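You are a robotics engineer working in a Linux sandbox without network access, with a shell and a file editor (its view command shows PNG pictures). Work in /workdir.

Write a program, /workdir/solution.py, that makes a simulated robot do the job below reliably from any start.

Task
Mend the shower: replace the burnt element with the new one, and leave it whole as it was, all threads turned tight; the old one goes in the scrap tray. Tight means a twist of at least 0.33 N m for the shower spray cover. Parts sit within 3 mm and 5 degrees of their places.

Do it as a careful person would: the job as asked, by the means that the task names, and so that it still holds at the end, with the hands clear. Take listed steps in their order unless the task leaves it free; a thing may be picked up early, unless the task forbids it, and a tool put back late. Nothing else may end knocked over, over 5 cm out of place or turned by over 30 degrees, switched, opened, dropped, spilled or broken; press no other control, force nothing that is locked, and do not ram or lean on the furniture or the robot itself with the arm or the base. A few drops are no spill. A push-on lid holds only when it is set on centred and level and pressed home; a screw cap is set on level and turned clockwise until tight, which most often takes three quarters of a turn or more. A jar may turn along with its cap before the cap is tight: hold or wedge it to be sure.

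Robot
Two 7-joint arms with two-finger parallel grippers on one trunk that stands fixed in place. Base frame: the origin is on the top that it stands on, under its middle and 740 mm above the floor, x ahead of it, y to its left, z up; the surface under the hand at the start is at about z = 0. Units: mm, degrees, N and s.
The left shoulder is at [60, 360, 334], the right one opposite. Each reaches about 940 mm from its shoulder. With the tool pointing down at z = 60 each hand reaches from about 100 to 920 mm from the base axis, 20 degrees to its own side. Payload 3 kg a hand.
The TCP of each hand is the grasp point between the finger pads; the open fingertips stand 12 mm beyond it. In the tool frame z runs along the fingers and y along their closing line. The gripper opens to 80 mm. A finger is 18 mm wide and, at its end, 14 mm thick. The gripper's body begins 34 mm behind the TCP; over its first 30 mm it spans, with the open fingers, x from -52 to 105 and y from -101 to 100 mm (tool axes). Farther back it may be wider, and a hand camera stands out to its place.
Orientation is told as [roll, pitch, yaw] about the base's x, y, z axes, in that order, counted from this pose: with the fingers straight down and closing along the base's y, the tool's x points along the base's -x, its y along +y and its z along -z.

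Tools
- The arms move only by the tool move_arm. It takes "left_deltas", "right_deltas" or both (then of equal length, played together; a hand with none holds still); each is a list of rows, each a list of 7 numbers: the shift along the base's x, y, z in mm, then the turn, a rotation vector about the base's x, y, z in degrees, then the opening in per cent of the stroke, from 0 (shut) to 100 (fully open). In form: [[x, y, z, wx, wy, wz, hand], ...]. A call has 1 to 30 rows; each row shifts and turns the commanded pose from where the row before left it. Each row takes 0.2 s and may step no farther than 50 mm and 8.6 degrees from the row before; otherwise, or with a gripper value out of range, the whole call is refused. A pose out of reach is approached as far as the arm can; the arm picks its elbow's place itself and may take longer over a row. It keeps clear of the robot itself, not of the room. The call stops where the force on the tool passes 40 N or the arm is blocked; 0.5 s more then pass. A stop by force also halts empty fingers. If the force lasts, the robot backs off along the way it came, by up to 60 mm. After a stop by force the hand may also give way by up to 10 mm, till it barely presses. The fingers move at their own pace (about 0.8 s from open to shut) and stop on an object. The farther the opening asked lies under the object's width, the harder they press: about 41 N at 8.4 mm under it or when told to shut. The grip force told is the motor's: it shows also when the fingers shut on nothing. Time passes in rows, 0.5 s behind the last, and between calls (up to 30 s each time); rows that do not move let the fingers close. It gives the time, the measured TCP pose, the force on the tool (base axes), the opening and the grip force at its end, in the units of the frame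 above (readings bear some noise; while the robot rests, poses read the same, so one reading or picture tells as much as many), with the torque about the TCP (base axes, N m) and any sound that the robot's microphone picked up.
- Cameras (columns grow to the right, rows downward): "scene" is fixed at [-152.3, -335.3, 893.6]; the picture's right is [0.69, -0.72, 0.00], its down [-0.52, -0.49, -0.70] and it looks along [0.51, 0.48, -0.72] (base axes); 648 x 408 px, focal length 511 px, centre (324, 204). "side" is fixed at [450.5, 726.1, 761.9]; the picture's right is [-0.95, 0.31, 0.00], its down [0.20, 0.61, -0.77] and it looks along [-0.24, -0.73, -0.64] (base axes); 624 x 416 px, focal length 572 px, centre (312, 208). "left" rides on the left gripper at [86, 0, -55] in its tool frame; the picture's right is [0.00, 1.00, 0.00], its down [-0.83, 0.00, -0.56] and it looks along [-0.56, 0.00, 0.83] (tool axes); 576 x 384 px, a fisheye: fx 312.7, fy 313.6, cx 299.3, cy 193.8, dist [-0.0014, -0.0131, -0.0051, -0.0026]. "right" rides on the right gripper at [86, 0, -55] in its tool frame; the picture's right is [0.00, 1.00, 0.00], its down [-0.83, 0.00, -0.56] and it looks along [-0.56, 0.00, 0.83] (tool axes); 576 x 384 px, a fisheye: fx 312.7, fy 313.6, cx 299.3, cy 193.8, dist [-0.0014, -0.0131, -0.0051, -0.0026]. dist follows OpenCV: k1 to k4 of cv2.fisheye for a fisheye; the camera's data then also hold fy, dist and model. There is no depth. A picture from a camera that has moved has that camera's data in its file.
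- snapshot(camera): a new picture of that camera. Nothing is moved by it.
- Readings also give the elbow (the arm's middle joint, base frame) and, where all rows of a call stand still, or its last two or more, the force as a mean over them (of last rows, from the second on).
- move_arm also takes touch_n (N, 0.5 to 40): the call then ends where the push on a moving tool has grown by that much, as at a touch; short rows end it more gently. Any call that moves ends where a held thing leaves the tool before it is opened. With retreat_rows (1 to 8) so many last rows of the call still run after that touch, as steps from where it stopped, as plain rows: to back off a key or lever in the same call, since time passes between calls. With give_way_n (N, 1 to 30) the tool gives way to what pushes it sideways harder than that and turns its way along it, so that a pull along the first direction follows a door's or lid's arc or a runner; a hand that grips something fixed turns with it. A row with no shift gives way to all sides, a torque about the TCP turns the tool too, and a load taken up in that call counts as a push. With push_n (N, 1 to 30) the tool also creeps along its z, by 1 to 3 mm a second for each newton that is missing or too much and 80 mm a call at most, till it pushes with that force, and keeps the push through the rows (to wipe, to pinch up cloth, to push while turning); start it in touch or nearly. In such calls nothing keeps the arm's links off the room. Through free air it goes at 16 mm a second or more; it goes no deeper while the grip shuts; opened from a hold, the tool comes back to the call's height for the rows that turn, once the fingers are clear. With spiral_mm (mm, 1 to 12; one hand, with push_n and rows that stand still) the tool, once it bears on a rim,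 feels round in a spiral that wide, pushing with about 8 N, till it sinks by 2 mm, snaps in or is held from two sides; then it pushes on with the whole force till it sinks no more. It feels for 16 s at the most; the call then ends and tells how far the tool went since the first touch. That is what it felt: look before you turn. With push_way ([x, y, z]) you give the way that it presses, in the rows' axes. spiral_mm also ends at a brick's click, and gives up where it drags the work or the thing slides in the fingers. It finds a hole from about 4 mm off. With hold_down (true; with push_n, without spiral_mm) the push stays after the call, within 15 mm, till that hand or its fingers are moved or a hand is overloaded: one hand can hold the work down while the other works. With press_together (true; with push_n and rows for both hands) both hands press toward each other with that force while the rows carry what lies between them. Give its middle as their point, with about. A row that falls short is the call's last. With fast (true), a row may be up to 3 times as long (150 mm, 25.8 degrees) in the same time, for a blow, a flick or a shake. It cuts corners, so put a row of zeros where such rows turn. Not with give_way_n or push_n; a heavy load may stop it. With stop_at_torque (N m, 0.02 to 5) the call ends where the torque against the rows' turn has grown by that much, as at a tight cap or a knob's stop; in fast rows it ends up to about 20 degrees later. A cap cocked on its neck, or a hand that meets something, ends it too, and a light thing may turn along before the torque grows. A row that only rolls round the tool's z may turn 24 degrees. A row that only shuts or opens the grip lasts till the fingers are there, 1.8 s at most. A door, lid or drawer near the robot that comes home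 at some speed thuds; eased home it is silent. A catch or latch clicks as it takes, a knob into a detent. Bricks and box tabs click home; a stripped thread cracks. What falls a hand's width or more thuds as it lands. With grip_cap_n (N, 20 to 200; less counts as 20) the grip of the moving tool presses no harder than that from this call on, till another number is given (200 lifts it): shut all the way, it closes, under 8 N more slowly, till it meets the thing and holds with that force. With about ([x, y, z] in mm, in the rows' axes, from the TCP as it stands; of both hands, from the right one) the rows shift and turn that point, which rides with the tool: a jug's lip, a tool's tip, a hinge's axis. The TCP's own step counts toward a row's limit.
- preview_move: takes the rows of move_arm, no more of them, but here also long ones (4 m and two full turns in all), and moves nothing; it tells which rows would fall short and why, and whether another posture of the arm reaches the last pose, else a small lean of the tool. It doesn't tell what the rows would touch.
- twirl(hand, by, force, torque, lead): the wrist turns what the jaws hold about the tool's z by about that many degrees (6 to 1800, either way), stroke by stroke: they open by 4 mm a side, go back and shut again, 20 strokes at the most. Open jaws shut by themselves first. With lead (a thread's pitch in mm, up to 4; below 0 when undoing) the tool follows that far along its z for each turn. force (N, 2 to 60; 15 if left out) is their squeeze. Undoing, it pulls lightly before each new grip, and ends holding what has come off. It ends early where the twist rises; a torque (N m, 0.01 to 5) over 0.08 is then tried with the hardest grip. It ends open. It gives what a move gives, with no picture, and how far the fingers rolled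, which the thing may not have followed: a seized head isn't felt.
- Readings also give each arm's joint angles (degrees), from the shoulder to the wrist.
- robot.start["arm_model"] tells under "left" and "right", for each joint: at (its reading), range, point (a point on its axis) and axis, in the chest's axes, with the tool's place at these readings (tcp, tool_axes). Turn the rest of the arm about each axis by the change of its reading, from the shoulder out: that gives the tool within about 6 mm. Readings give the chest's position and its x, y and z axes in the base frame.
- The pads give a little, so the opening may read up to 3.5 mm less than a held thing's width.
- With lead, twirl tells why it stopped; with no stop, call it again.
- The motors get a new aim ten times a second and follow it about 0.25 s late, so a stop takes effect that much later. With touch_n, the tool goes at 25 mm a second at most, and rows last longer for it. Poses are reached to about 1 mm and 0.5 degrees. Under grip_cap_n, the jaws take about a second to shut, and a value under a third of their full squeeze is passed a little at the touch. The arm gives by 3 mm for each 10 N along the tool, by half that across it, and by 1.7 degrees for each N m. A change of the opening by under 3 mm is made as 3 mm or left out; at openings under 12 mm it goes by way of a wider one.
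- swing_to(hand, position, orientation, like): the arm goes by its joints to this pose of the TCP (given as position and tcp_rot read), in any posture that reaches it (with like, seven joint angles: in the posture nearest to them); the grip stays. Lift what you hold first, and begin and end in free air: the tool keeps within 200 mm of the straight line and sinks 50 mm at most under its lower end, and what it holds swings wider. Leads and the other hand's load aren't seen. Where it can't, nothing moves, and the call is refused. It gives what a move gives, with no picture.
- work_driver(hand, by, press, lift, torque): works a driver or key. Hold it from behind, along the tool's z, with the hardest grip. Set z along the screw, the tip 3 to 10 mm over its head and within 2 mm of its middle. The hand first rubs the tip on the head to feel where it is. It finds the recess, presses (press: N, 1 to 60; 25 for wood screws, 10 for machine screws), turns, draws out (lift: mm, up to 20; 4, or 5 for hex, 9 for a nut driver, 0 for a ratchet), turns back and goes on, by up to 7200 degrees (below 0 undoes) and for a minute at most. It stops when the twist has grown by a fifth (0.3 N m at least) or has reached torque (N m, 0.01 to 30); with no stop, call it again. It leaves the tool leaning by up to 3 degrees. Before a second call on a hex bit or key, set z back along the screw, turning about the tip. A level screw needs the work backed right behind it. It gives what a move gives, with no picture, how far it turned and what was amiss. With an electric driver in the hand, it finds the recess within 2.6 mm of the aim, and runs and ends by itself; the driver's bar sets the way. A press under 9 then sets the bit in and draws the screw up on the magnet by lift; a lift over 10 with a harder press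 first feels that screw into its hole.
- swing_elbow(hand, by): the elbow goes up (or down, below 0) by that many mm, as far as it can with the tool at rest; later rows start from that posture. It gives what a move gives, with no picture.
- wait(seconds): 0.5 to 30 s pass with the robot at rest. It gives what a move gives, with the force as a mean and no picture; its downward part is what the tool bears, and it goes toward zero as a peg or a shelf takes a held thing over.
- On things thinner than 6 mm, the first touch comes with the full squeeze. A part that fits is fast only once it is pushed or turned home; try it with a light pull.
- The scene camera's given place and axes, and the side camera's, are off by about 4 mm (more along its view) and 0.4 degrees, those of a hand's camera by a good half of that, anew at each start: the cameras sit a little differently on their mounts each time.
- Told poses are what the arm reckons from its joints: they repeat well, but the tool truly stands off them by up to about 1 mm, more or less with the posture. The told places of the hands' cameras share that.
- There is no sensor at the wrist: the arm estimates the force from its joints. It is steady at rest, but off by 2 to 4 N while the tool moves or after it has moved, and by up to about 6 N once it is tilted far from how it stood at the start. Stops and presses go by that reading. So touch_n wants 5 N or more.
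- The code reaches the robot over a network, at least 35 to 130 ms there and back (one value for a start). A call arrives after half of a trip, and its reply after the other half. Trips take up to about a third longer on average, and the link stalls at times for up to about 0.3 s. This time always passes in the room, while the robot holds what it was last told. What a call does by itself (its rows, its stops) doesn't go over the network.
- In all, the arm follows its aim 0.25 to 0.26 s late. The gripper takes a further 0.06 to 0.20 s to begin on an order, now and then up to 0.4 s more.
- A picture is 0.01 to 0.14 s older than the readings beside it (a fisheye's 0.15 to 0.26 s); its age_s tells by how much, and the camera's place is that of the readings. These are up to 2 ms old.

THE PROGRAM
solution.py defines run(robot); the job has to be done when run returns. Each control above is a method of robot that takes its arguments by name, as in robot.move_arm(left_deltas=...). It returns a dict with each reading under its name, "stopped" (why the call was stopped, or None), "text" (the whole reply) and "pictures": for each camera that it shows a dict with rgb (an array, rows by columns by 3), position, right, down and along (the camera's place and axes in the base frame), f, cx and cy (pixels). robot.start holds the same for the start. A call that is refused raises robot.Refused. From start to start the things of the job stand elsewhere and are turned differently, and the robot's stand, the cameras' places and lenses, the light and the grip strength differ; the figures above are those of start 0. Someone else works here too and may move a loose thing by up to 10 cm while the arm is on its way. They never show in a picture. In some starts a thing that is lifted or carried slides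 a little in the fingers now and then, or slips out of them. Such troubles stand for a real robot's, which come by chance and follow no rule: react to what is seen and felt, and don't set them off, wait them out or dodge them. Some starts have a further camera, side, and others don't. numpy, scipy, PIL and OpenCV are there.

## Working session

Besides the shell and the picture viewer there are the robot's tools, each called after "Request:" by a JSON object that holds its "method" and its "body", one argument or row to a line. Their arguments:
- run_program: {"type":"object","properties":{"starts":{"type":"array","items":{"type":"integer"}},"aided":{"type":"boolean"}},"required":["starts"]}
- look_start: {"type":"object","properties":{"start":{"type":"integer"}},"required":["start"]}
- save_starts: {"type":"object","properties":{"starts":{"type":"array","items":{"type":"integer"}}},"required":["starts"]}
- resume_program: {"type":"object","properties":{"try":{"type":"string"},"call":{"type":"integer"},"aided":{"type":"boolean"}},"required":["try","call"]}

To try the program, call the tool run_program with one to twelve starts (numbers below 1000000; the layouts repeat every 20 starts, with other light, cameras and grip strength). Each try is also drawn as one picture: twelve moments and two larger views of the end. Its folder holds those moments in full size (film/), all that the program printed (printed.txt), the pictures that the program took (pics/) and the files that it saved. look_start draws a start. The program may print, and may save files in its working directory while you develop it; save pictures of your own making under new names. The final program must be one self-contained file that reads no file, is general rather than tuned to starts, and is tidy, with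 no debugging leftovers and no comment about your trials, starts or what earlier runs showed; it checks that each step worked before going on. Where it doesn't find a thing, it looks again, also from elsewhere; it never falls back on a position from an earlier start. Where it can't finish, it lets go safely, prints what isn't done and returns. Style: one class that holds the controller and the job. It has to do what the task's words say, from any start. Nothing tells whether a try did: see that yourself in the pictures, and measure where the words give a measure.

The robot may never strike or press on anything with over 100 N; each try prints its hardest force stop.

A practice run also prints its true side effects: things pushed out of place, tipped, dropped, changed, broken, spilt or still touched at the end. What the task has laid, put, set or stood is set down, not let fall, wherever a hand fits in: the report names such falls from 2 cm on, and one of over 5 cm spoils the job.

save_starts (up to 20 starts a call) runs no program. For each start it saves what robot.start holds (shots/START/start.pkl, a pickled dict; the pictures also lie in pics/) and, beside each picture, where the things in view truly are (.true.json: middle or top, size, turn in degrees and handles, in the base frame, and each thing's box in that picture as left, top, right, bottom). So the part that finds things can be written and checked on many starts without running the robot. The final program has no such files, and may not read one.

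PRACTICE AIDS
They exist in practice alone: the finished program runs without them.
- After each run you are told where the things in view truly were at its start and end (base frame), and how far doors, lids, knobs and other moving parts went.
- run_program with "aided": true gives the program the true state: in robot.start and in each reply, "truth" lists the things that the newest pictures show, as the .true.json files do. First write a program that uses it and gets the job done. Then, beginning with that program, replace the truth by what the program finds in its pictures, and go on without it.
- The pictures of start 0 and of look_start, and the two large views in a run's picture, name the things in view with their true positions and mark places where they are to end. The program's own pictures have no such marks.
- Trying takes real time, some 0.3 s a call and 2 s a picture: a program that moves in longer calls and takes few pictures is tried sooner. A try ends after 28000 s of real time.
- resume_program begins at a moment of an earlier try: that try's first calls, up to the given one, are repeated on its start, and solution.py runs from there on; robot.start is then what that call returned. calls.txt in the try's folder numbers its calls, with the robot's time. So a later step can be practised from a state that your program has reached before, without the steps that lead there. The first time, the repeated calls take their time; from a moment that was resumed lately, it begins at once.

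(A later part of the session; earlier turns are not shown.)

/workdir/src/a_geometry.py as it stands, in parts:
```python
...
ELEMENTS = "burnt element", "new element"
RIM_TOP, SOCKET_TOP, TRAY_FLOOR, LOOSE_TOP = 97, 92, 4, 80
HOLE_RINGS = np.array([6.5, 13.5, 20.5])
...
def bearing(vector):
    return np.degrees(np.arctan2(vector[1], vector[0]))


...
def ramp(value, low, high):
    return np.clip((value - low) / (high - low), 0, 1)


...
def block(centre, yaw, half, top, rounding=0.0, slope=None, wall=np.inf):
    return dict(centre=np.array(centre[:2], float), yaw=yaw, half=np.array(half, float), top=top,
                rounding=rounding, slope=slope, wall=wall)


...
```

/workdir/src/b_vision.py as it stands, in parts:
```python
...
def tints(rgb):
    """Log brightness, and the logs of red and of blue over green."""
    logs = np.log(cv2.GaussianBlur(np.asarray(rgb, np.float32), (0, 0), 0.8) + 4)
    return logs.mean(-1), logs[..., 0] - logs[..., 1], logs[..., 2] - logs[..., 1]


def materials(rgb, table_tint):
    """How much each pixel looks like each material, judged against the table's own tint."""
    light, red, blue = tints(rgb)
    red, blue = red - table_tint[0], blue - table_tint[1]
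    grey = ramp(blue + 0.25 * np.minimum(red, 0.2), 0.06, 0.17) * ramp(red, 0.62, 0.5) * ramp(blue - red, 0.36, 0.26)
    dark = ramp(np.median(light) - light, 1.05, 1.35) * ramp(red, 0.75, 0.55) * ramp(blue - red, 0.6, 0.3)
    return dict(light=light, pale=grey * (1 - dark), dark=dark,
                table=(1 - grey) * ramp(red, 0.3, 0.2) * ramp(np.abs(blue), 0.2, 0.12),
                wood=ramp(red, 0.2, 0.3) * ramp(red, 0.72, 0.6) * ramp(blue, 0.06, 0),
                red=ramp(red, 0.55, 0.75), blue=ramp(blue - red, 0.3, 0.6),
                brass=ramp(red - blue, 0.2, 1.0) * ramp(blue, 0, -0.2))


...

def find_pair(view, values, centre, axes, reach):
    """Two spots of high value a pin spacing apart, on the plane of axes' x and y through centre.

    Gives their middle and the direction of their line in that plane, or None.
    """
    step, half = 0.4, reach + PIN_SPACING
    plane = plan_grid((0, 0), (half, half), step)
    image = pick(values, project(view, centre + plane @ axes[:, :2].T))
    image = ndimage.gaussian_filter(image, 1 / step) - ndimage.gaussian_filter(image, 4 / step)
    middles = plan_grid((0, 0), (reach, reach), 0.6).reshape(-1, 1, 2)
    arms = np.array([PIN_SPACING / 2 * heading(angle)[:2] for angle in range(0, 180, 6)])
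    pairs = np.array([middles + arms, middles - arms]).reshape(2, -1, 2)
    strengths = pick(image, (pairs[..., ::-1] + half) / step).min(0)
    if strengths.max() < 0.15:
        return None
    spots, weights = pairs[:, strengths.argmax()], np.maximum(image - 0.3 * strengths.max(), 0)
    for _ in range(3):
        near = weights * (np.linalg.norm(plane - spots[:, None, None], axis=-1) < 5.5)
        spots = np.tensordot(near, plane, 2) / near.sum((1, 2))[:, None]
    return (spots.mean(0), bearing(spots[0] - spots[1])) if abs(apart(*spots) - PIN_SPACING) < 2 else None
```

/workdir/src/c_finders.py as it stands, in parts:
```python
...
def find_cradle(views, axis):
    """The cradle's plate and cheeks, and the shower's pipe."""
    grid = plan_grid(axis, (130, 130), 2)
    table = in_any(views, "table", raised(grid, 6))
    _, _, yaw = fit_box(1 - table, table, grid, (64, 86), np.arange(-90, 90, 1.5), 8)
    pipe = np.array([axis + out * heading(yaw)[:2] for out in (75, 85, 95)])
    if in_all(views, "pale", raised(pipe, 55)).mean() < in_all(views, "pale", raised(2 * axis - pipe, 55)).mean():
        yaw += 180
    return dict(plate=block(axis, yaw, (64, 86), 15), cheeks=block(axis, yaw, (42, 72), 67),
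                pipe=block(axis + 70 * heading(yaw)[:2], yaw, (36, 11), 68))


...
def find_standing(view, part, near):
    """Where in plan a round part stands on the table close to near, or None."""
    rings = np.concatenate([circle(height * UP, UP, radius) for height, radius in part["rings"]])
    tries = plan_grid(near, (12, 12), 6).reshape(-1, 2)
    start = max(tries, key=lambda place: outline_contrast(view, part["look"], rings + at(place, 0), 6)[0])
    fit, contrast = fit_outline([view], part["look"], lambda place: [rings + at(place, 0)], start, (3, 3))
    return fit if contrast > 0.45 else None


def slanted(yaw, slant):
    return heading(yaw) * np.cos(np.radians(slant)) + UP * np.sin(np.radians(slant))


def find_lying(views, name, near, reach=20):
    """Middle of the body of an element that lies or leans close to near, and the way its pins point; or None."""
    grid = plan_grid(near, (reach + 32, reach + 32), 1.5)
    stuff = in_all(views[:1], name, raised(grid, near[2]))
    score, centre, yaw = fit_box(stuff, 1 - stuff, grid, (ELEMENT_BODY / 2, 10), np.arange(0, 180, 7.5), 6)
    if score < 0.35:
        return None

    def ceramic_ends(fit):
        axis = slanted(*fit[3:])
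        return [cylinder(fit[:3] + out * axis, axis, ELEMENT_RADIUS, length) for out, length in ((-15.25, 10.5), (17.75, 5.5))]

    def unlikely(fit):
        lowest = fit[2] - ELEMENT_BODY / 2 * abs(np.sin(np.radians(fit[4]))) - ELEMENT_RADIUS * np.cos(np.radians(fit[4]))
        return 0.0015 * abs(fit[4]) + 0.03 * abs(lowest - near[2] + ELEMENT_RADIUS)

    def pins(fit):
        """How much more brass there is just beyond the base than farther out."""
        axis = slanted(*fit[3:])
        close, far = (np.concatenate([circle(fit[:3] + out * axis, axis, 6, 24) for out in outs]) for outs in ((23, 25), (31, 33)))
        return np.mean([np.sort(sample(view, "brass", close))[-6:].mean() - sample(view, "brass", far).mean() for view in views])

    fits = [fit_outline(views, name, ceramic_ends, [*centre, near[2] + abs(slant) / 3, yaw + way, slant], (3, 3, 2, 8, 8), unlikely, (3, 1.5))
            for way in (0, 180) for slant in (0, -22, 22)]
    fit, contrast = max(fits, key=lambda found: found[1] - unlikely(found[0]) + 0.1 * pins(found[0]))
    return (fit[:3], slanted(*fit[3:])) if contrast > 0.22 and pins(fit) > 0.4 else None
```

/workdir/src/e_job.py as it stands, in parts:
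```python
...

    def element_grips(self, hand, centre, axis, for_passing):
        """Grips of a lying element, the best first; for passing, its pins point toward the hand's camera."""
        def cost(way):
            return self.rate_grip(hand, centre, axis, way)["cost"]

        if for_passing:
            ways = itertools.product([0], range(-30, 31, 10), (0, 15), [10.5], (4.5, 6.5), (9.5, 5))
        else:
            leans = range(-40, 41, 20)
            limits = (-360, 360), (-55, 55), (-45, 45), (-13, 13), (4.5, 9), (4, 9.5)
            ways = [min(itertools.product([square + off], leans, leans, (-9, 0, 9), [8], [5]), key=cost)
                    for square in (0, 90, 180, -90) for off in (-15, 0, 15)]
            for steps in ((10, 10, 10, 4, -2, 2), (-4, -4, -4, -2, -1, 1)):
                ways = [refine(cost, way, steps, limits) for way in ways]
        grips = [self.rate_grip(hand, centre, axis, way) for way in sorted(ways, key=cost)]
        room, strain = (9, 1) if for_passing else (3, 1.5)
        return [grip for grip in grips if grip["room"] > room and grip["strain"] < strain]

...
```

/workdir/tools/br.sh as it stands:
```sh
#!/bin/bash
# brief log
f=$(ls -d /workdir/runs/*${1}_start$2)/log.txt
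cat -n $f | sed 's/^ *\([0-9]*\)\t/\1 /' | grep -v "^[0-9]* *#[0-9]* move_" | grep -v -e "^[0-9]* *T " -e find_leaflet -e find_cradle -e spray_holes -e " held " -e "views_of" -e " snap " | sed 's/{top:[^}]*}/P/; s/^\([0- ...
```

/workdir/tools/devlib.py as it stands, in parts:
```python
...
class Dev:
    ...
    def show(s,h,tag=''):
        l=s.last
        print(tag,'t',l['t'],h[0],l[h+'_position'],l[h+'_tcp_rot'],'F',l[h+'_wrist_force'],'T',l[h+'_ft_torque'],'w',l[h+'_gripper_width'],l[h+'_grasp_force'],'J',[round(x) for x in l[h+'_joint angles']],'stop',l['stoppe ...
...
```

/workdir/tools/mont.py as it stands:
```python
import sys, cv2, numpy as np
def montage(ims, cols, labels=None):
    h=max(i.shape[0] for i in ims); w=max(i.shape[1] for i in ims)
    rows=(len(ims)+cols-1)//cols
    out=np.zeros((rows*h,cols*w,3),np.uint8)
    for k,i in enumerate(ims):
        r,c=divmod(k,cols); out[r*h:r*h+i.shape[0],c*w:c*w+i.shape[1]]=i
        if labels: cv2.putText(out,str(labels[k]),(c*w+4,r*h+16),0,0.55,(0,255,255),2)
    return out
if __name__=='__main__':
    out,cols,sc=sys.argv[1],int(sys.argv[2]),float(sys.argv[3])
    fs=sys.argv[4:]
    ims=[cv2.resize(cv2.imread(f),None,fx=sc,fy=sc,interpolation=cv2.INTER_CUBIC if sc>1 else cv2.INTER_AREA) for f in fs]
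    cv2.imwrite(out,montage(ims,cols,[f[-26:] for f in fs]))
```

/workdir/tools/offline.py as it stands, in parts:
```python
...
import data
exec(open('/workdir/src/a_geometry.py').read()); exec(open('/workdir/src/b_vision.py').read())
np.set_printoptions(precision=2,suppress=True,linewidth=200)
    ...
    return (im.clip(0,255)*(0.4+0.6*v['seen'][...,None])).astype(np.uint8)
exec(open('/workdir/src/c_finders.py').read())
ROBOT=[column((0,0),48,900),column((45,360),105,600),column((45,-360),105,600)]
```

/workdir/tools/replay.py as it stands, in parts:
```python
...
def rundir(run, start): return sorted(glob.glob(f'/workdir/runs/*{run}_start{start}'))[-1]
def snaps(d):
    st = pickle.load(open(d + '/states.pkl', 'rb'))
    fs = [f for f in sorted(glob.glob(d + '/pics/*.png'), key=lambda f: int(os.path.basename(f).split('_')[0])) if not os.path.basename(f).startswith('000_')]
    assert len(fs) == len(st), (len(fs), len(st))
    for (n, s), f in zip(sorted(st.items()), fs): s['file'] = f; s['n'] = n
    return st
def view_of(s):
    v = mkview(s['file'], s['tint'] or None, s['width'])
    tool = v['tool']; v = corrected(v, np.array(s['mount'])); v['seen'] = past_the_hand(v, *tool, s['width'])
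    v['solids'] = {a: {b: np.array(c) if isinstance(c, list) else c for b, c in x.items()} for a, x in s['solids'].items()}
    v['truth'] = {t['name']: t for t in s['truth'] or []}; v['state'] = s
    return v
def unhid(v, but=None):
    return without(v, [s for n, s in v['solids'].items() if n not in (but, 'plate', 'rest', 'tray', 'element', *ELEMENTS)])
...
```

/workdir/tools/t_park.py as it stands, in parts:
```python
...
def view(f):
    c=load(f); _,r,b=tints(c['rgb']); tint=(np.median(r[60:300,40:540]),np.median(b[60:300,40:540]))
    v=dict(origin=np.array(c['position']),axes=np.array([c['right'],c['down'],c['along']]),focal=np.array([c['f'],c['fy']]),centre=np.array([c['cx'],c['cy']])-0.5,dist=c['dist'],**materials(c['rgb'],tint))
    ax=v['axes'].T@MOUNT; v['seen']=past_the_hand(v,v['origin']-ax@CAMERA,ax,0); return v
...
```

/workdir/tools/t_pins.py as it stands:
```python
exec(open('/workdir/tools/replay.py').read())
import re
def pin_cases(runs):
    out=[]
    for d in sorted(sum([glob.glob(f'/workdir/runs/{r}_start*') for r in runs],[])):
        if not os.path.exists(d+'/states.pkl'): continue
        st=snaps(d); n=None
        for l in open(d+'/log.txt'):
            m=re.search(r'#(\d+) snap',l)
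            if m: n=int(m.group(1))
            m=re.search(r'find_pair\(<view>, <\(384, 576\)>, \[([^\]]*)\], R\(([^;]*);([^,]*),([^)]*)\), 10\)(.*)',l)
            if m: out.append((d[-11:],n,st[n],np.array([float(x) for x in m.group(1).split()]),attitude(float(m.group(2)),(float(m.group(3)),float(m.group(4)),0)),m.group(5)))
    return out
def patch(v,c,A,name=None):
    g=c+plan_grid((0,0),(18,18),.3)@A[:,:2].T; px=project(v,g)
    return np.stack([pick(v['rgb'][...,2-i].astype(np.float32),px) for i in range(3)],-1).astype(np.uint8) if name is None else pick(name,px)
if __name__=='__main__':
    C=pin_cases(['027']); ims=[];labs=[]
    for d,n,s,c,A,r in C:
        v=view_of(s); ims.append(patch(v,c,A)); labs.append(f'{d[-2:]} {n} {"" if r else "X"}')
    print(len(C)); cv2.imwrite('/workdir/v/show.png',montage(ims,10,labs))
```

View /workdir/v/show.png

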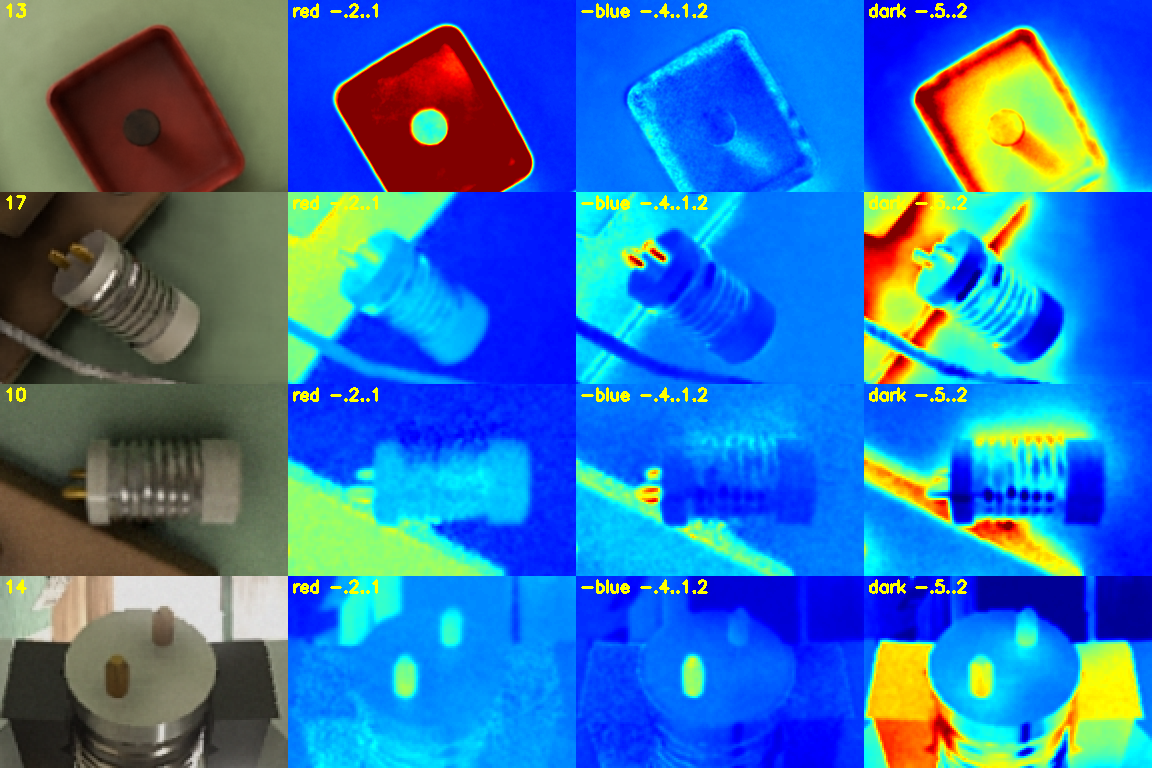

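```bash
cd /workdir; for s in 18 25; do echo "== $s"; W=190 tools/br.sh 027 $s | awk '/pick_for_passing/{f=1} /put_back/{exit} f' | grep -e "locate_element ->" -e "element_grips" -e "grip ->" -e "!!" -e "lay_down" -e "find_pair" -e "lower_in" -e "press_home" -e "measure_pins ->" -e "over_shower" -e "sits" | sed 's/  */ /g; s/<view>, <(384, 576)>, //; s/element_grips/eg/' | cut -c1-175; done
```

```text
== 18
449 locate_element -> ([258.3 -58.9 11.7], [0.97 0.22 0.01])
451 eg (left, [258.3 -58.9 11.7], [0.97 0.22 0.01], True) n0 
454 eg (left, [258.3 -58.9 11.7], [0.97 0.22 0.01], False) n6 {pose:([261.9 -62.7 19.6], R(-88;30,4)),opening:68.45,width:47.00,cost:25.30,room:7.08,strain:0}
455 eg (right, [258.3 -58.9 11.7], [0.97 0.22 0.01], False) n6 {pose:([261.6 -61.3 20.2], R(90;20,2)),opening:68.63,width:47.00,cost:22.60,room:9.54,strain:0.56}
487 locate_element -> ([258.2 -59.1 11.5], [0.98 0.20 0.00])
489 eg (right, [258.2 -59.1 11.5], [0.98 0.20 0.00], False) n5 {pose:([261.1 -60.6 20.3], R(90;14,0)),opening:68.69,width:47.00,cost:22.21,room:8.37,strain:0.50}
500 grip -> True
506 lay_down(right, <(8, 3)>)
566 locate_element -> ([342.6 -98.7 11.5], [0.17 0.99 0.00])
568 eg (left, [342.6 -98.7 11.5], [0.17 0.99 0.00], True) n0 
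571 eg (left, [342.6 -98.7 11.5], [0.17 0.99 0.00], False) n12 {pose:([340.9 -100.0 20.3], R(-98;5,-10)),opening:42.39,width:22,cost:2.42,room:16.15,strain:0}
572 eg (right, [342.6 -98.7 11.5], [0.17 0.99 0.00], False) n12 {pose:([341.0 -107.9 16.0], R(82;0,-0)),opening:42.66,width:22,cost:2.44,room:13.53,strain:0}
602 locate_element -> ([342.5 -98.6 11.5], [0.17 0.99 0.00])
604 eg (left, [342.5 -98.6 11.5], [0.17 0.99 0.00], False) n12 {pose:([340.8 -100.2 20.3], R(-97;6,-10)),opening:42.59,width:22,cost:2.40,room:16.30,strain:0}
615 grip -> False
616 !! RuntimeError: the new element is no longer where it was seen
617 !! RuntimeError: the new element is no longer where it was seen
618 !! RuntimeError: the new element is no longer where it was seen
619 !! RuntimeError: the new element is no longer where it was seen
627 sits(new element) -> False
635 find_pair([275.3 50.2 92.0], R(-180;0,0), 4) -> ([-0.07 0.07], 89.48)
669 locate_element -> ([343.1 -99.5 11.5], [0.13 0.99 -0.00])
671 eg (left, [343.1 -99.5 11.5], [0.13 0.99 -0.00], True) n0 
674 eg (left, [343.1 -99.5 11.5], [0.13 0.99 -0.00], False) n12 {pose:([342.0 -107.5 16.0], R(-98;0,-0)),opening:42.14,width:22,cost:2.38,room:13.36,strain:0}
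675 eg (right, [343.1 -99.5 11.5], [0.13 0.99 -0.00], False) n12 {pose:([342.0 -107.5 16.0], R(82;0,-0)),opening:42.14,width:22,cost:2.38,room:13.36,strain:0}
707 locate_element -> ([342.7 -98.8 11.5], [0.13 0.99 -0.00])
709 eg (right, [342.7 -98.8 11.5], [0.13 0.99 -0.00], False) n12 {pose:([341.5 -107.8 16.0], R(82;-0,-0)),opening:42.08,width:22,cost:2.42,room:13.46,strain:0}
719 grip -> True
726 lay_down(right, <(8, 3)>)
795 locate_element -> ([339.4 -118.6 11.5], [0.94 -0.34 0.00])
797 eg (left, [339.4 -118.6 11.5], [0.94 -0.34 0.00], True) n0 
800 eg (left, [339.4 -118.6 11.5], [0.94 -0.34 0.00], False) n12 {pose:([332.7 -116.2 16.0], R(-18;-0,-0)),opening:42.49,width:22,cost:-0.51,room:18.01,strain:0}
801 eg (right, [339.4 -118.6 11.5], [0.94 -0.34 0.00], False) n12 {pose:([333.5 -116.5 16.0], R(-15;0,-0)),opening:43.40,width:22,cost:-0.32,room:18.00,strain:0.20}
831 locate_element -> ([339.3 -118.2 11.4], [0.94 -0.34 -0.00])
833 eg (left, [339.3 -118.2 11.4], [0.94 -0.34 -0.00], False) n12 {pose:([332.9 -115.9 15.9], R(-18;-0,0)),opening:42.50,width:22,cost:-0.54,room:18.00,strain:0}
846 grip -> True
852 lay_down(left, <(8, 3)>)
920 locate_element -> ([279.9 -240.2 11.6], [-0.94 0.35 0.01])
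922 eg (left, [279.9 -240.2 11.6], [-0.94 0.35 0.01], True) n32 {pose:([270.1 -236.5 16.2], R(-21;0,0)),opening:42.00,width:22,cost:-0.17,room:29.68,strain:0.08}
933 find_pair([257.9 -232.0 11.7], R(-111;32,85), 10) -> ([-0.27 0.63], 15.33)
937 grip -> True
953 find_pair([420.0 16.6 203.4], R(180;45,-0), 10) -> ([0.44 0.03], 15.66)
961 grip -> True
971 find_pair([420.2 16.5 203.4], R(0;45,0), 10) -> ([-0.24 -0.61], 15.38)
977 find_pair([420.4 16.7 203.0], R(90;45,0), 10) -> ([0.58 -0.17], 14.98)
983 find_pair([419.8 16.7 203.9], R(180;45,0), 10) -> ([0.50 0.59], 15.42)
984 measure_pins -> ([0.09 0.04 36.0], 15.26)
987 over_shower(147.30, 104.74, [0.09 0.04 36.0])
992 lower_in(new element, [0.09 0.04 36.0], (0, 0))
1023 lower_in -> 1.00
1024 press_home(new element)
1041 press_home -> True
1044 sits(new element, True)
1046 over_shower(161.30, 104.90)
1065 sits -> True
== 25
436 locate_element -> ([281.9 13.2 11.5], [-1.00 0.01 0.00])
438 eg (right, [281.9 13.2 11.5], [-1.00 0.01 0.00], True) n0 
441 eg (left, [281.9 13.2 11.5], [-1.00 0.01 0.00], False) n7 {pose:([279.1 16.1 19.9], R(-81;-19,1)),opening:68.41,width:47.00,cost:21.26,room:7.73,strain:0}
442 eg (right, [281.9 13.2 11.5], [-1.00 0.01 0.00], False) n7 {pose:([278.9 17.5 19.4], R(91;-28,-0)),opening:66.47,width:47.00,cost:25.78,room:5.07,strain:0}
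474 locate_element -> ([281.8 13.7 11.5], [-1.00 0.00 0.00])
476 eg (left, [281.8 13.7 11.5], [-1.00 0.00 0.00], False) n8 {pose:([278.7 16.8 20.0], R(-81;-20,-0)),opening:68.20,width:47.00,cost:21.99,room:6.78,strain:0}
488 grip -> True
495 lay_down(left, R(42;127,-127))
566 locate_element -> ([409.3 -98.4 11.5], [-0.15 -0.99 -0.00])
568 eg (right, [409.3 -98.4 11.5], [-0.15 -0.99 -0.00], True) n0 
571 eg (left, [409.3 -98.4 11.5], [-0.15 -0.99 -0.00], False) n12 {pose:([411.2 -101.7 16.7], R(-9;4,25)),opening:66.05,width:47.00,cost:10.20,room:18.04,strain:0}
572 eg (right, [409.3 -98.4 11.5], [-0.15 -0.99 -0.00], False) n11 {pose:([411.2 -101.7 16.7], R(-9;4,25)),opening:66.05,width:47.00,cost:10.20,room:18.04,strain:0}
604 locate_element -> ([408.7 -98.9 11.5], [-0.17 -0.99 -0.00])
606 eg (left, [408.7 -98.9 11.5], [-0.17 -0.99 -0.00], False) n12 {pose:([410.6 -102.2 16.7], R(-9;4,25)),opening:66.13,width:47.00,cost:10.28,room:18.01,strain:0}
618 grip -> True
625 lay_down(left, R(45;127,-127))
693 locate_element -> ([423.4 -160.9 11.5], [-0.35 -0.94 -0.00])
695 eg (right, [423.4 -160.9 11.5], [-0.35 -0.94 -0.00], True) n14 {pose:([420.8 -171.2 17.9], R(70;4,9)),opening:33.00,width:22,cost:12.69,room:10.27,strain:0}
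706 find_pair([415.2 -183.0 11.5], R(-10;-84,31), 10) -> ([-0.32 0.01], 60.49)
710 grip -> True
733 find_pair([420.0 -16.6 203.4], R(-0;-45,-0), 10) -> ([0.15 -0.82], 51.18)
743 grip -> True
754 find_pair([420.3 -16.7 203.0], R(0;-45,0), 10) -> ([0.32 -0.31], 56.14)
761 find_pair([419.4 -17.2 203.1], R(-90;-45,0), 10) -> ([-0.08 1.00], 56.99)
768 find_pair([419.7 -17.0 202.9], R(-180;-45,-0), 10) -> ([1.22 1.03], 57.71)
769 measure_pins -> ([0.72 0.41 36.0], 56.95)
772 over_shower(147.10, -32.88, [0.72 0.41 36.0])
779 lower_in(new element, [0.72 0.41 36.0], (0, 0))
812 lower_in -> 0.40
813 press_home(new element)
837 press_home -> True
840 sits(new element, True)
842 over_shower(161.10, -33.11)
860 sits -> True
```

```bash
cd /workdir; cat > /tmp/t4.py <<'EOF'
__name__='x'; exec(open('/workdir/tools/t_pins.py').read())
src=open('/workdir/src/b_vision.py').read(); src=src[src.index('def find_pair'):].replace('if strengths.max() < 0.15:','global ST; ST=strengths.max()\n    if ST < 0.02:'); exec(src)
for d,n,s,c,A,res in pin_cases(['027']):
    v=view_of(s); l,r,b=tints(v['rgb']); r-=v['tint'][0]; b-=v['tint'][1]; out=f'{d[-2:]} {n} '
    for sig in (v['brass'],ramp(-b,0,.9),ramp(r-b,0,1.3),ramp(r-.5*b,0,.7)):
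        f=find_pair(v,sig,c,A,10); out+=f'| {ST:.2f} '+(f'{f[0][0]:5.1f} {f[0][1]:5.1f} {f[1]%180:4.0f}' if f else ' '*16)
    print(out)
EOF
python3 /tmp/t4.py
```

```text
11 226 | 0.66   0.3   0.1   90| 0.62   0.3   0.1   90| 0.61   0.3   0.1   90| 0.60   0.3   0.0   90
11 236 | 0.64   0.8  -0.2   85| 0.58   0.8  -0.0   85| 0.57   0.8  -0.2   85| 0.57   0.8  -0.2   85
11 245 | 0.59  -0.7   0.2   85| 0.53  -0.8   0.0   85| 0.53  -0.7   0.2   85| 0.55  -0.7   0.2   85
11 248 | 0.60  -0.3   0.6   85| 0.51  -0.3   0.6   84| 0.52  -0.3   0.6   85| 0.56  -0.3   0.6   85
11 251 | 0.59  -0.8   0.4   85| 0.51  -0.8   0.5   85| 0.51  -0.8   0.4   85| 0.53  -0.8   0.4   85
14 359 | 0.66  -0.2   0.4   60| 0.61  -0.2   0.5   61| 0.63  -0.2   0.4   60| 0.62  -0.2   0.3   61
14 369 | -0.00                 | -0.00                 | 0.13  -0.5  -0.0   53| 0.22  -0.5   0.1   54
14 412 | 0.68  -0.5  -0.5   90| 0.62  -0.5  -0.5   90| 0.64  -0.5  -0.6   90| 0.61  -0.5  -0.6   90
14 424 | -0.00                 | 0.00                 | 0.12  -0.2  -0.9   89| 0.21  -0.2  -0.8   89
14 466 | 0.62  -0.0   0.1   99| 0.58  -0.0   0.2   99| 0.59  -0.0   0.1   99| 0.59  -0.0   0.0   99
14 477 | 0.00                 | 0.00                 | 0.13  -0.6   0.1   98| 0.21  -0.5   0.1   98
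14 518 | 0.67  -0.1  -0.2  119| 0.62  -0.1  -0.1  119| 0.62  -0.1  -0.2  119| 0.60  -0.1  -0.2  119
14 528 | 0.11  -0.7  -2.1  126| 0.07  -0.7  -1.8  126| 0.18  -0.6  -1.6  122| 0.27  -0.6  -1.5  121
14 574 | 0.64   0.4  -0.8  129| 0.61   0.4  -0.7  129| 0.61   0.4  -0.8  129| 0.60   0.4  -0.9  128
14 585 | 0.18  -0.8  -2.2  133| 0.10  -0.8  -1.9  133| 0.22  -0.7  -2.0  132| 0.31  -0.7  -1.9  131
14 593 | 0.33  -0.9  -1.9  132| 0.19  -0.9  -1.7  132| 0.29  -0.8  -2.0  131| 0.38  -0.8  -2.0  131
14 596 | 0.00                 | 0.01                 | 0.14  -2.2  -0.8  129| 0.23  -2.1  -0.8  130
14 599 | 0.35  -0.1  -0.4  134| 0.21  -0.1  -0.6  134| 0.30  -0.1  -0.3  133| 0.39  -0.2  -0.2  133
14 602 | -0.00                 | 0.00                 | 0.10  -1.2   0.2  132| 0.18  -1.2   0.1  132
14 605 | 0.01                 | 0.01                 | 0.15  -1.8  -1.4  132| 0.24  -1.7  -1.5  133
16 202 | 0.64   0.5   0.1  156| 0.54   0.5   0.3  157| 0.54   0.5   0.2  156| 0.58   0.5   0.1  156
16 215 | 0.62   0.4   0.4  158| 0.53   0.5   0.5  158| 0.52   0.5   0.4  158| 0.55   0.4   0.3  158
16 226 | 0.61  -0.6   0.3  158| 0.47  -0.6   0.3  157| 0.47  -0.6   0.3  157| 0.54  -0.6   0.4  157
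16 229 | 0.48  -0.8   0.4  158| 0.36  -0.8   0.4  157| 0.37  -0.9   0.4  158| 0.45  -1.0   0.4  158
16 232 | 0.59  -1.6  -0.1  158| 0.48  -1.6  -0.0  158| 0.48  -1.6  -0.1  158| 0.53  -1.6  -0.2  158
18 357 | 0.67  -0.2   0.6   15| 0.60  -0.3   0.6   15| 0.61  -0.2   0.5   15| 0.62  -0.2   0.6   15
18 366 | 0.65   0.4   0.1   16| 0.59   0.4   0.2   16| 0.60   0.5   0.1   16| 0.60   0.4   0.0   16
18 374 | 0.62  -0.2  -0.6   16| 0.53  -0.3  -0.6   15| 0.55  -0.2  -0.6   16| 0.58  -0.2  -0.6   16
18 377 | 0.58   0.6  -0.2   15| 0.52   0.8  -0.2   15| 0.53   0.6  -0.2   15| 0.54   0.6  -0.2   15
18 380 | 0.61   0.5   0.6   16| 0.55   0.5   0.7   15| 0.56   0.5   0.7   16| 0.58   0.5   0.6   15
19 182 | 0.67  -0.1   0.9   90| 0.60  -0.1   1.0   90| 0.56  -0.1   0.9   90| 0.53  -0.1   0.9   90
19 194 | 0.66   1.4   2.1   90| 0.64   1.4   2.1   90| 0.62   1.4   2.1   90| 0.57   1.4   2.0   90
19 203 | 0.61  -1.3  -1.7   89| 0.55  -1.3  -1.7   89| 0.54  -1.3  -1.7   89| 0.54  -1.3  -1.7   89
19 206 | 0.64  -1.7  -4.7   86| 0.55  -1.7  -4.7   86| 0.55  -1.7  -4.7   86| 0.56  -1.6  -4.7   86
19 209 | 0.63   1.3  -5.1   90| 0.56   1.3  -5.0   90| 0.55   1.3  -5.1   90| 0.55   1.3  -5.1   90
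25 280 | 0.67  -0.4   0.0   61| 0.64  -0.4   0.2   61| 0.62  -0.4   0.0   61| 0.59  -0.4   0.0   61
25 290 | 0.15   0.2  -0.8   51| 0.09   0.1  -0.6   52| 0.22   0.2  -0.5   54| 0.34   0.2  -0.4   54
25 300 | 0.51   0.4  -0.4   56| 0.32   0.3  -0.2   56| 0.40   0.3  -0.4   56| 0.51   0.4  -0.4   56
25 303 | 0.43  -0.0   1.0   57| 0.26  -0.1   1.0   57| 0.34   0.2   1.0   56| 0.42   0.4   1.0   55
25 306 | 0.57   1.2   1.1   57| 0.39   1.3   0.9   58| 0.44   1.2   1.0   57| 0.53   1.2   1.1   57
```

```bash
cd /workdir; python3 - <<'EOF'
p='src/b_vision.py'; s=open(p).read()
s=s.replace("brass=ramp(red - blue, 0.2, 1.0) * ramp(blue, 0, -0.2))","brass=ramp(-blue, 0.1, 0.8), warm=ramp(red - blue / 2, 0, 0.7))")
open(p,'w').write(s)
p='src/c_finders.py'; s=open(p).read()
s=s.replace("return fit if contrast > 0.45 else None","return fit if contrast > 0.28 else None")
s=s.replace('''    """Middle of the body of an element that lies or leans close to near, and the way its pins point; or None."""''','''    """An element that lies or leans close to near, or None.

    Gives the middle of its body, the way its pins point and how plainly they show.
    """''')
s=s.replace("return (fit[:3], slanted(*fit[3:])) if contrast > 0.22 and pins(fit) > 0.4 else None","return (fit[:3], slanted(*fit[3:]), pins(fit)) if contrast > 0.22 else None")
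s=s.replace("plate=block(axis, yaw, (64, 86), 15)","plate=block(axis, yaw, (64, 86), BOARD_TOP)")
s+='''

def find_pins(view, centre, axes):
    """An element's pins, as find_pair gives them; glare may take the yellow out of them."""
    return find_pair(view, view["brass"], centre, axes, 10) or find_pair(view, view["warm"], centre, axes, 10)
'''
open(p,'w').write(s)
p='src/a_geometry.py'; s=open(p).read()
s=s.replace("RIM_TOP, SOCKET_TOP, TRAY_FLOOR, LOOSE_TOP = 97, 92, 4, 80","RIM_TOP, SOCKET_TOP, BOARD_TOP, TRAY_FLOOR, LOOSE_TOP = 97, 92, 14, 4, 80")
open(p,'w').write(s)
EOF
cat > tools/t_elem.py <<'EOF'
exec(open('/workdir/tools/replay.py').read())
import re
for d in sorted(sum([glob.glob(f'/workdir/runs/{r}') for r in sys.argv[1:]],[])):
    st=snaps(d); ns=[]; seen=set()
    for l in open(d+'/log.txt'):
        m=re.search(r'#(\d+) snap',l)
        if m: ns.append(int(m.group(1)))
        m=re.search(r'find_lying\(\((<view>[, <view>]*)\), (\w+), \[([^\]]*)\](, reach=(\d+))?',l)
        if m:
            k=m.group(1).count('view'); near=np.array([float(x) for x in m.group(3).split()]); key=(k,*(near/20).round())
            if key in seen: continue
            seen.add(key); V=[unhid(view_of(st[n])) for n in ns[-k:]]; T=V[0]['truth'].get('new element')
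            f=find_lying(V,m.group(2),near,int(m.group(5) or 20))
            print(d[-11:],ns[-1],k,T and T['centre'],'->',f and (f'err {f[0]+3*f[1]-T["centre"] if T else f[0]} yaw {bearing(f[1]):.0f} slant {np.degrees(np.arcsin(f[1][2])):.0f} pins {f[2]:.2f}'))
EOF
python3 tools/t_elem.py '027_start1[0-4]' > /tmp/e0.txt & python3 tools/t_elem.py '027_start1[5-9]' '027_start2*' > /tmp/e1.txt; wait; cat /tmp/e0.txt /tmp/e1.txt
```

```text
027_start10 179 1 [239.0, -138.0, 12.0] -> err [ 0.12  0.53 -0.44] yaw 122 slant 0 pins 0.56
027_start10 183 2 [239.0, -138.0, 12.0] -> err [ 0.29  0.66 -0.52] yaw 122 slant -0 pins 0.66
027_start11 215 1 [337.0, -190.0, 12.0] -> err [ 0.37 -0.08 -0.5 ] yaw -74 slant -0 pins 0.55
027_start11 219 2 [337.0, -190.0, 12.0] -> err [ 0.24  0.23 -0.5 ] yaw -73 slant -0 pins 0.71
027_start12 169 1 [56.0, -147.0, 12.0] -> err [ 0.88 -0.36 -0.51] yaw 124 slant 0 pins 0.49
027_start12 173 2 [56.0, -147.0, 12.0] -> err [ 0.96 -0.43 -0.52] yaw 124 slant 0 pins 0.67
027_start12 181 1 [56.0, -147.0, 12.0] -> err [ 0.74 -0.21 -0.48] yaw 124 slant 0 pins 0.36
027_start14 177 1 [128.0, -46.0, 12.0] -> err [ 0.37  0.34 -0.34] yaw -43 slant 0 pins 0.64
027_start14 181 2 [128.0, -46.0, 12.0] -> err [ 0.14  0.28 -0.52] yaw -43 slant 0 pins 0.64
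027_start14 224 1 [138.0, -138.0, 12.0] -> err [0.51 0.35 0.61] yaw -102 slant 3 pins 0.89
027_start14 228 2 [138.0, -138.0, 12.0] -> err [0.87 0.3  0.78] yaw -101 slant 3 pins 0.66
027_start14 234 1 [138.0, -138.0, 12.0] -> err [ 0.28 -0.28 -0.48] yaw -101 slant 0 pins 0.89
027_start14 269 1 [382.0, 180.0, 12.0] -> err [-0.41  0.73 -0.47] yaw -2 slant 0 pins 0.88
027_start14 274 2 [382.0, 180.0, 12.0] -> err [-0.51  0.62 -0.53] yaw -3 slant 0 pins 0.92
027_start14 348 1 [457.0, -340.0, 12.0] -> err [ 1.32 -0.16  0.09] yaw 135 slant 1 pins 0.86
027_start14 352 2 [457.0, -340.0, 12.0] -> err [ 1.06 -0.39 -0.02] yaw 136 slant 1 pins 0.89
027_start15 176 1 [169.0, -82.0, 12.0] -> err [ 0.57 -0.16 -0.4 ] yaw -133 slant 0 pins 0.50
027_start15 180 2 [169.0, -82.0, 12.0] -> err [ 0.73 -0.13 -0.5 ] yaw -133 slant 0 pins 0.72
027_start16 189 1 [306.0, -141.0, 12.0] -> err [-0.26  0.48 -0.5 ] yaw -79 slant -0 pins 0.49
027_start16 193 2 [306.0, -141.0, 12.0] -> err [-0.19  0.58 -0.5 ] yaw -80 slant 0 pins 0.62
027_start17 204 1 [350.0, -152.0, 21.0] -> err [ 5.75 -1.03 -5.01] yaw 2 slant -16 pins 0.00
027_start17 220 1 [350.0, -152.0, 21.0] -> None
027_start17 330 1 [350.0, -152.0, 21.0] -> err [ 5.8  -1.1  -4.46] yaw 2 slant -19 pins 0.00
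027_start17 354 1 [350.0, -152.0, 21.0] -> None
027_start17 388 1 [350.0, -152.0, 21.0] -> err [ 5.77 -0.95 -4.32] yaw 2 slant -20 pins 0.00
027_start18 172 1 [261.0, -58.0, 11.0] -> err [ 0.47 -0.58  1.39] yaw 12 slant 2 pins 0.85
027_start18 176 2 [261.0, -58.0, 11.0] -> err [ 0.16 -0.19  0.6 ] yaw 13 slant 0 pins 0.90
027_start18 216 1 [342.0, -95.0, 12.0] -> err [ 1.05 -0.6  -0.46] yaw 80 slant 0 pins 0.73
027_start18 220 2 [342.0, -95.0, 12.0] -> err [ 1.05 -0.86 -0.51] yaw 80 slant 0 pins 0.86
027_start18 296 1 [342.0, -120.0, 11.0] -> err [0.03 0.34 0.47] yaw -20 slant 0 pins 0.92
027_start18 300 2 [342.0, -120.0, 11.0] -> err [0.14 0.31 0.48] yaw -20 slant 0 pins 0.95
027_start18 336 1 [277.0, -239.0, 11.0] -> err [ 0.5  -0.31  0.54] yaw 160 slant 0 pins 0.75
027_start18 350 2 [277.0, -239.0, 11.0] -> err [ 0.15 -0.2   0.64] yaw 160 slant 0 pins 0.72
027_start19 171 1 [164.0, -174.0, 12.0] -> err [ 1.15  0.32 -0.4 ] yaw -11 slant 0 pins 0.67
027_start19 175 2 [164.0, -174.0, 12.0] -> err [1.34 0.34 0.14] yaw -10 slant 2 pins 0.81
027_start22 179 1 [202.0, -95.0, 12.0] -> err [0.46 1.02 0.01] yaw -44 slant 1 pins 0.56
027_start22 183 2 [202.0, -95.0, 12.0] -> err [ 0.29  1.07 -0.08] yaw -44 slant 1 pins 0.74
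027_start22 187 1 [202.0, -95.0, 12.0] -> err [ 0.15  1.71 -0.51] yaw -44 slant 0 pins 0.82
027_start25 180 1 [279.0, 14.0, 11.0] -> err [-0.13 -0.55  0.51] yaw 180 slant -0 pins 0.67
027_start25 184 2 [279.0, 14.0, 11.0] -> err [-0.05 -0.74  0.52] yaw 179 slant 0 pins 0.83
027_start25 225 1 [409.0, -102.0, 12.0] -> err [-0.38  0.72 -0.49] yaw -99 slant -0 pins 0.86
027_start25 229 2 [409.0, -102.0, 12.0] -> err [-0.22  0.54 -0.5 ] yaw -99 slant -0 pins 0.92
027_start25 236 1 [409.0, -102.0, 12.0] -> err [-0.46  0.13 -0.12] yaw -99 slant 1 pins 0.76
027_start25 269 1 [422.0, -164.0, 12.0] -> err [ 0.07  0.31 -0.5 ] yaw -111 slant 0 pins 0.89
027_start25 273 2 [422.0, -164.0, 12.0] -> err [ 0.34  0.18 -0.54] yaw -110 slant -0 pins 0.90
```

```bash
cd /workdir; sed -i 's/found\[1\] - unlikely(found\[0\]) + 0.1 \* pins(found\[0\])/found[1] - unlikely(found[0]) + 0.3 * pins(found[0])/' src/c_finders.py; python3 tools/t_elem.py '027_start17' '025_start6' ; python3 - <<'EOF'
exec(open('/workdir/tools/replay.py').read())
st=snaps(rundir('027',17))
for ns in ((204,216),(204,330),(388,216),(200,204),(212,216)):
    V=[unhid(view_of(st[n])) for n in ns]; print(ns,[v['origin'].round() for v in V],find_lying(V,'pale',np.array([353,-153,11.5])))
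EOF
```

```text
/025_start6 29 1 [227.0, -141.0, 19.0] -> err [ 0.76  1.12 -4.6 ] yaw 119 slant -1 pins 0.83
/025_start6 34 2 [227.0, -141.0, 19.0] -> err [-0.13  1.59  3.54] yaw 120 slant 24 pins 0.77
027_start17 204 1 [350.0, -152.0, 21.0] -> err [ 1.85 -1.43 -7.61] yaw -176 slant -6 pins 0.71
027_start17 220 1 [350.0, -152.0, 21.0] -> None
027_start17 330 1 [350.0, -152.0, 21.0] -> err [ 0.79 -1.09 -8.06] yaw -178 slant 4 pins 0.77
027_start17 354 1 [350.0, -152.0, 21.0] -> None
027_start17 388 1 [350.0, -152.0, 21.0] -> err [-0.03 -1.1  -2.94] yaw -178 slant 18 pins 0.78
(204, 216) [array([ 361., -149.,  209.]), array([ 364., -153.,  209.])] (array([ 353.7 , -153.22,   15.82]), array([-0.97, -0.04, -0.22]), np.float32(0.69309884))
(204, 330) [array([ 361., -149.,  209.]), array([ 366., -147.,  209.])] (array([ 354.18, -153.06,   12.33]), array([-1.  , -0.04,  0.04]), np.float32(0.7758105))
(388, 216) [array([ 374., -152.,  208.]), array([ 364., -153.,  209.])] (array([ 353.64, -153.02,   21.71]), array([-0.78, -0.04,  0.62]), np.float32(0.68038785))
(200, 204) [array([235., -29., 397.]), array([ 361., -149.,  209.])] (array([ 353.16, -152.5 ,   21.58]), array([-0.79,  0.  ,  0.61]), np.float32(0.33739856))
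(212, 216) [array([405., 102., 398.]), array([ 364., -153.,  209.])] (array([ 354.34, -156.54,   13.25]), array([-0.96, -0.27,  0.09]), np.float32(0.43166977))
```

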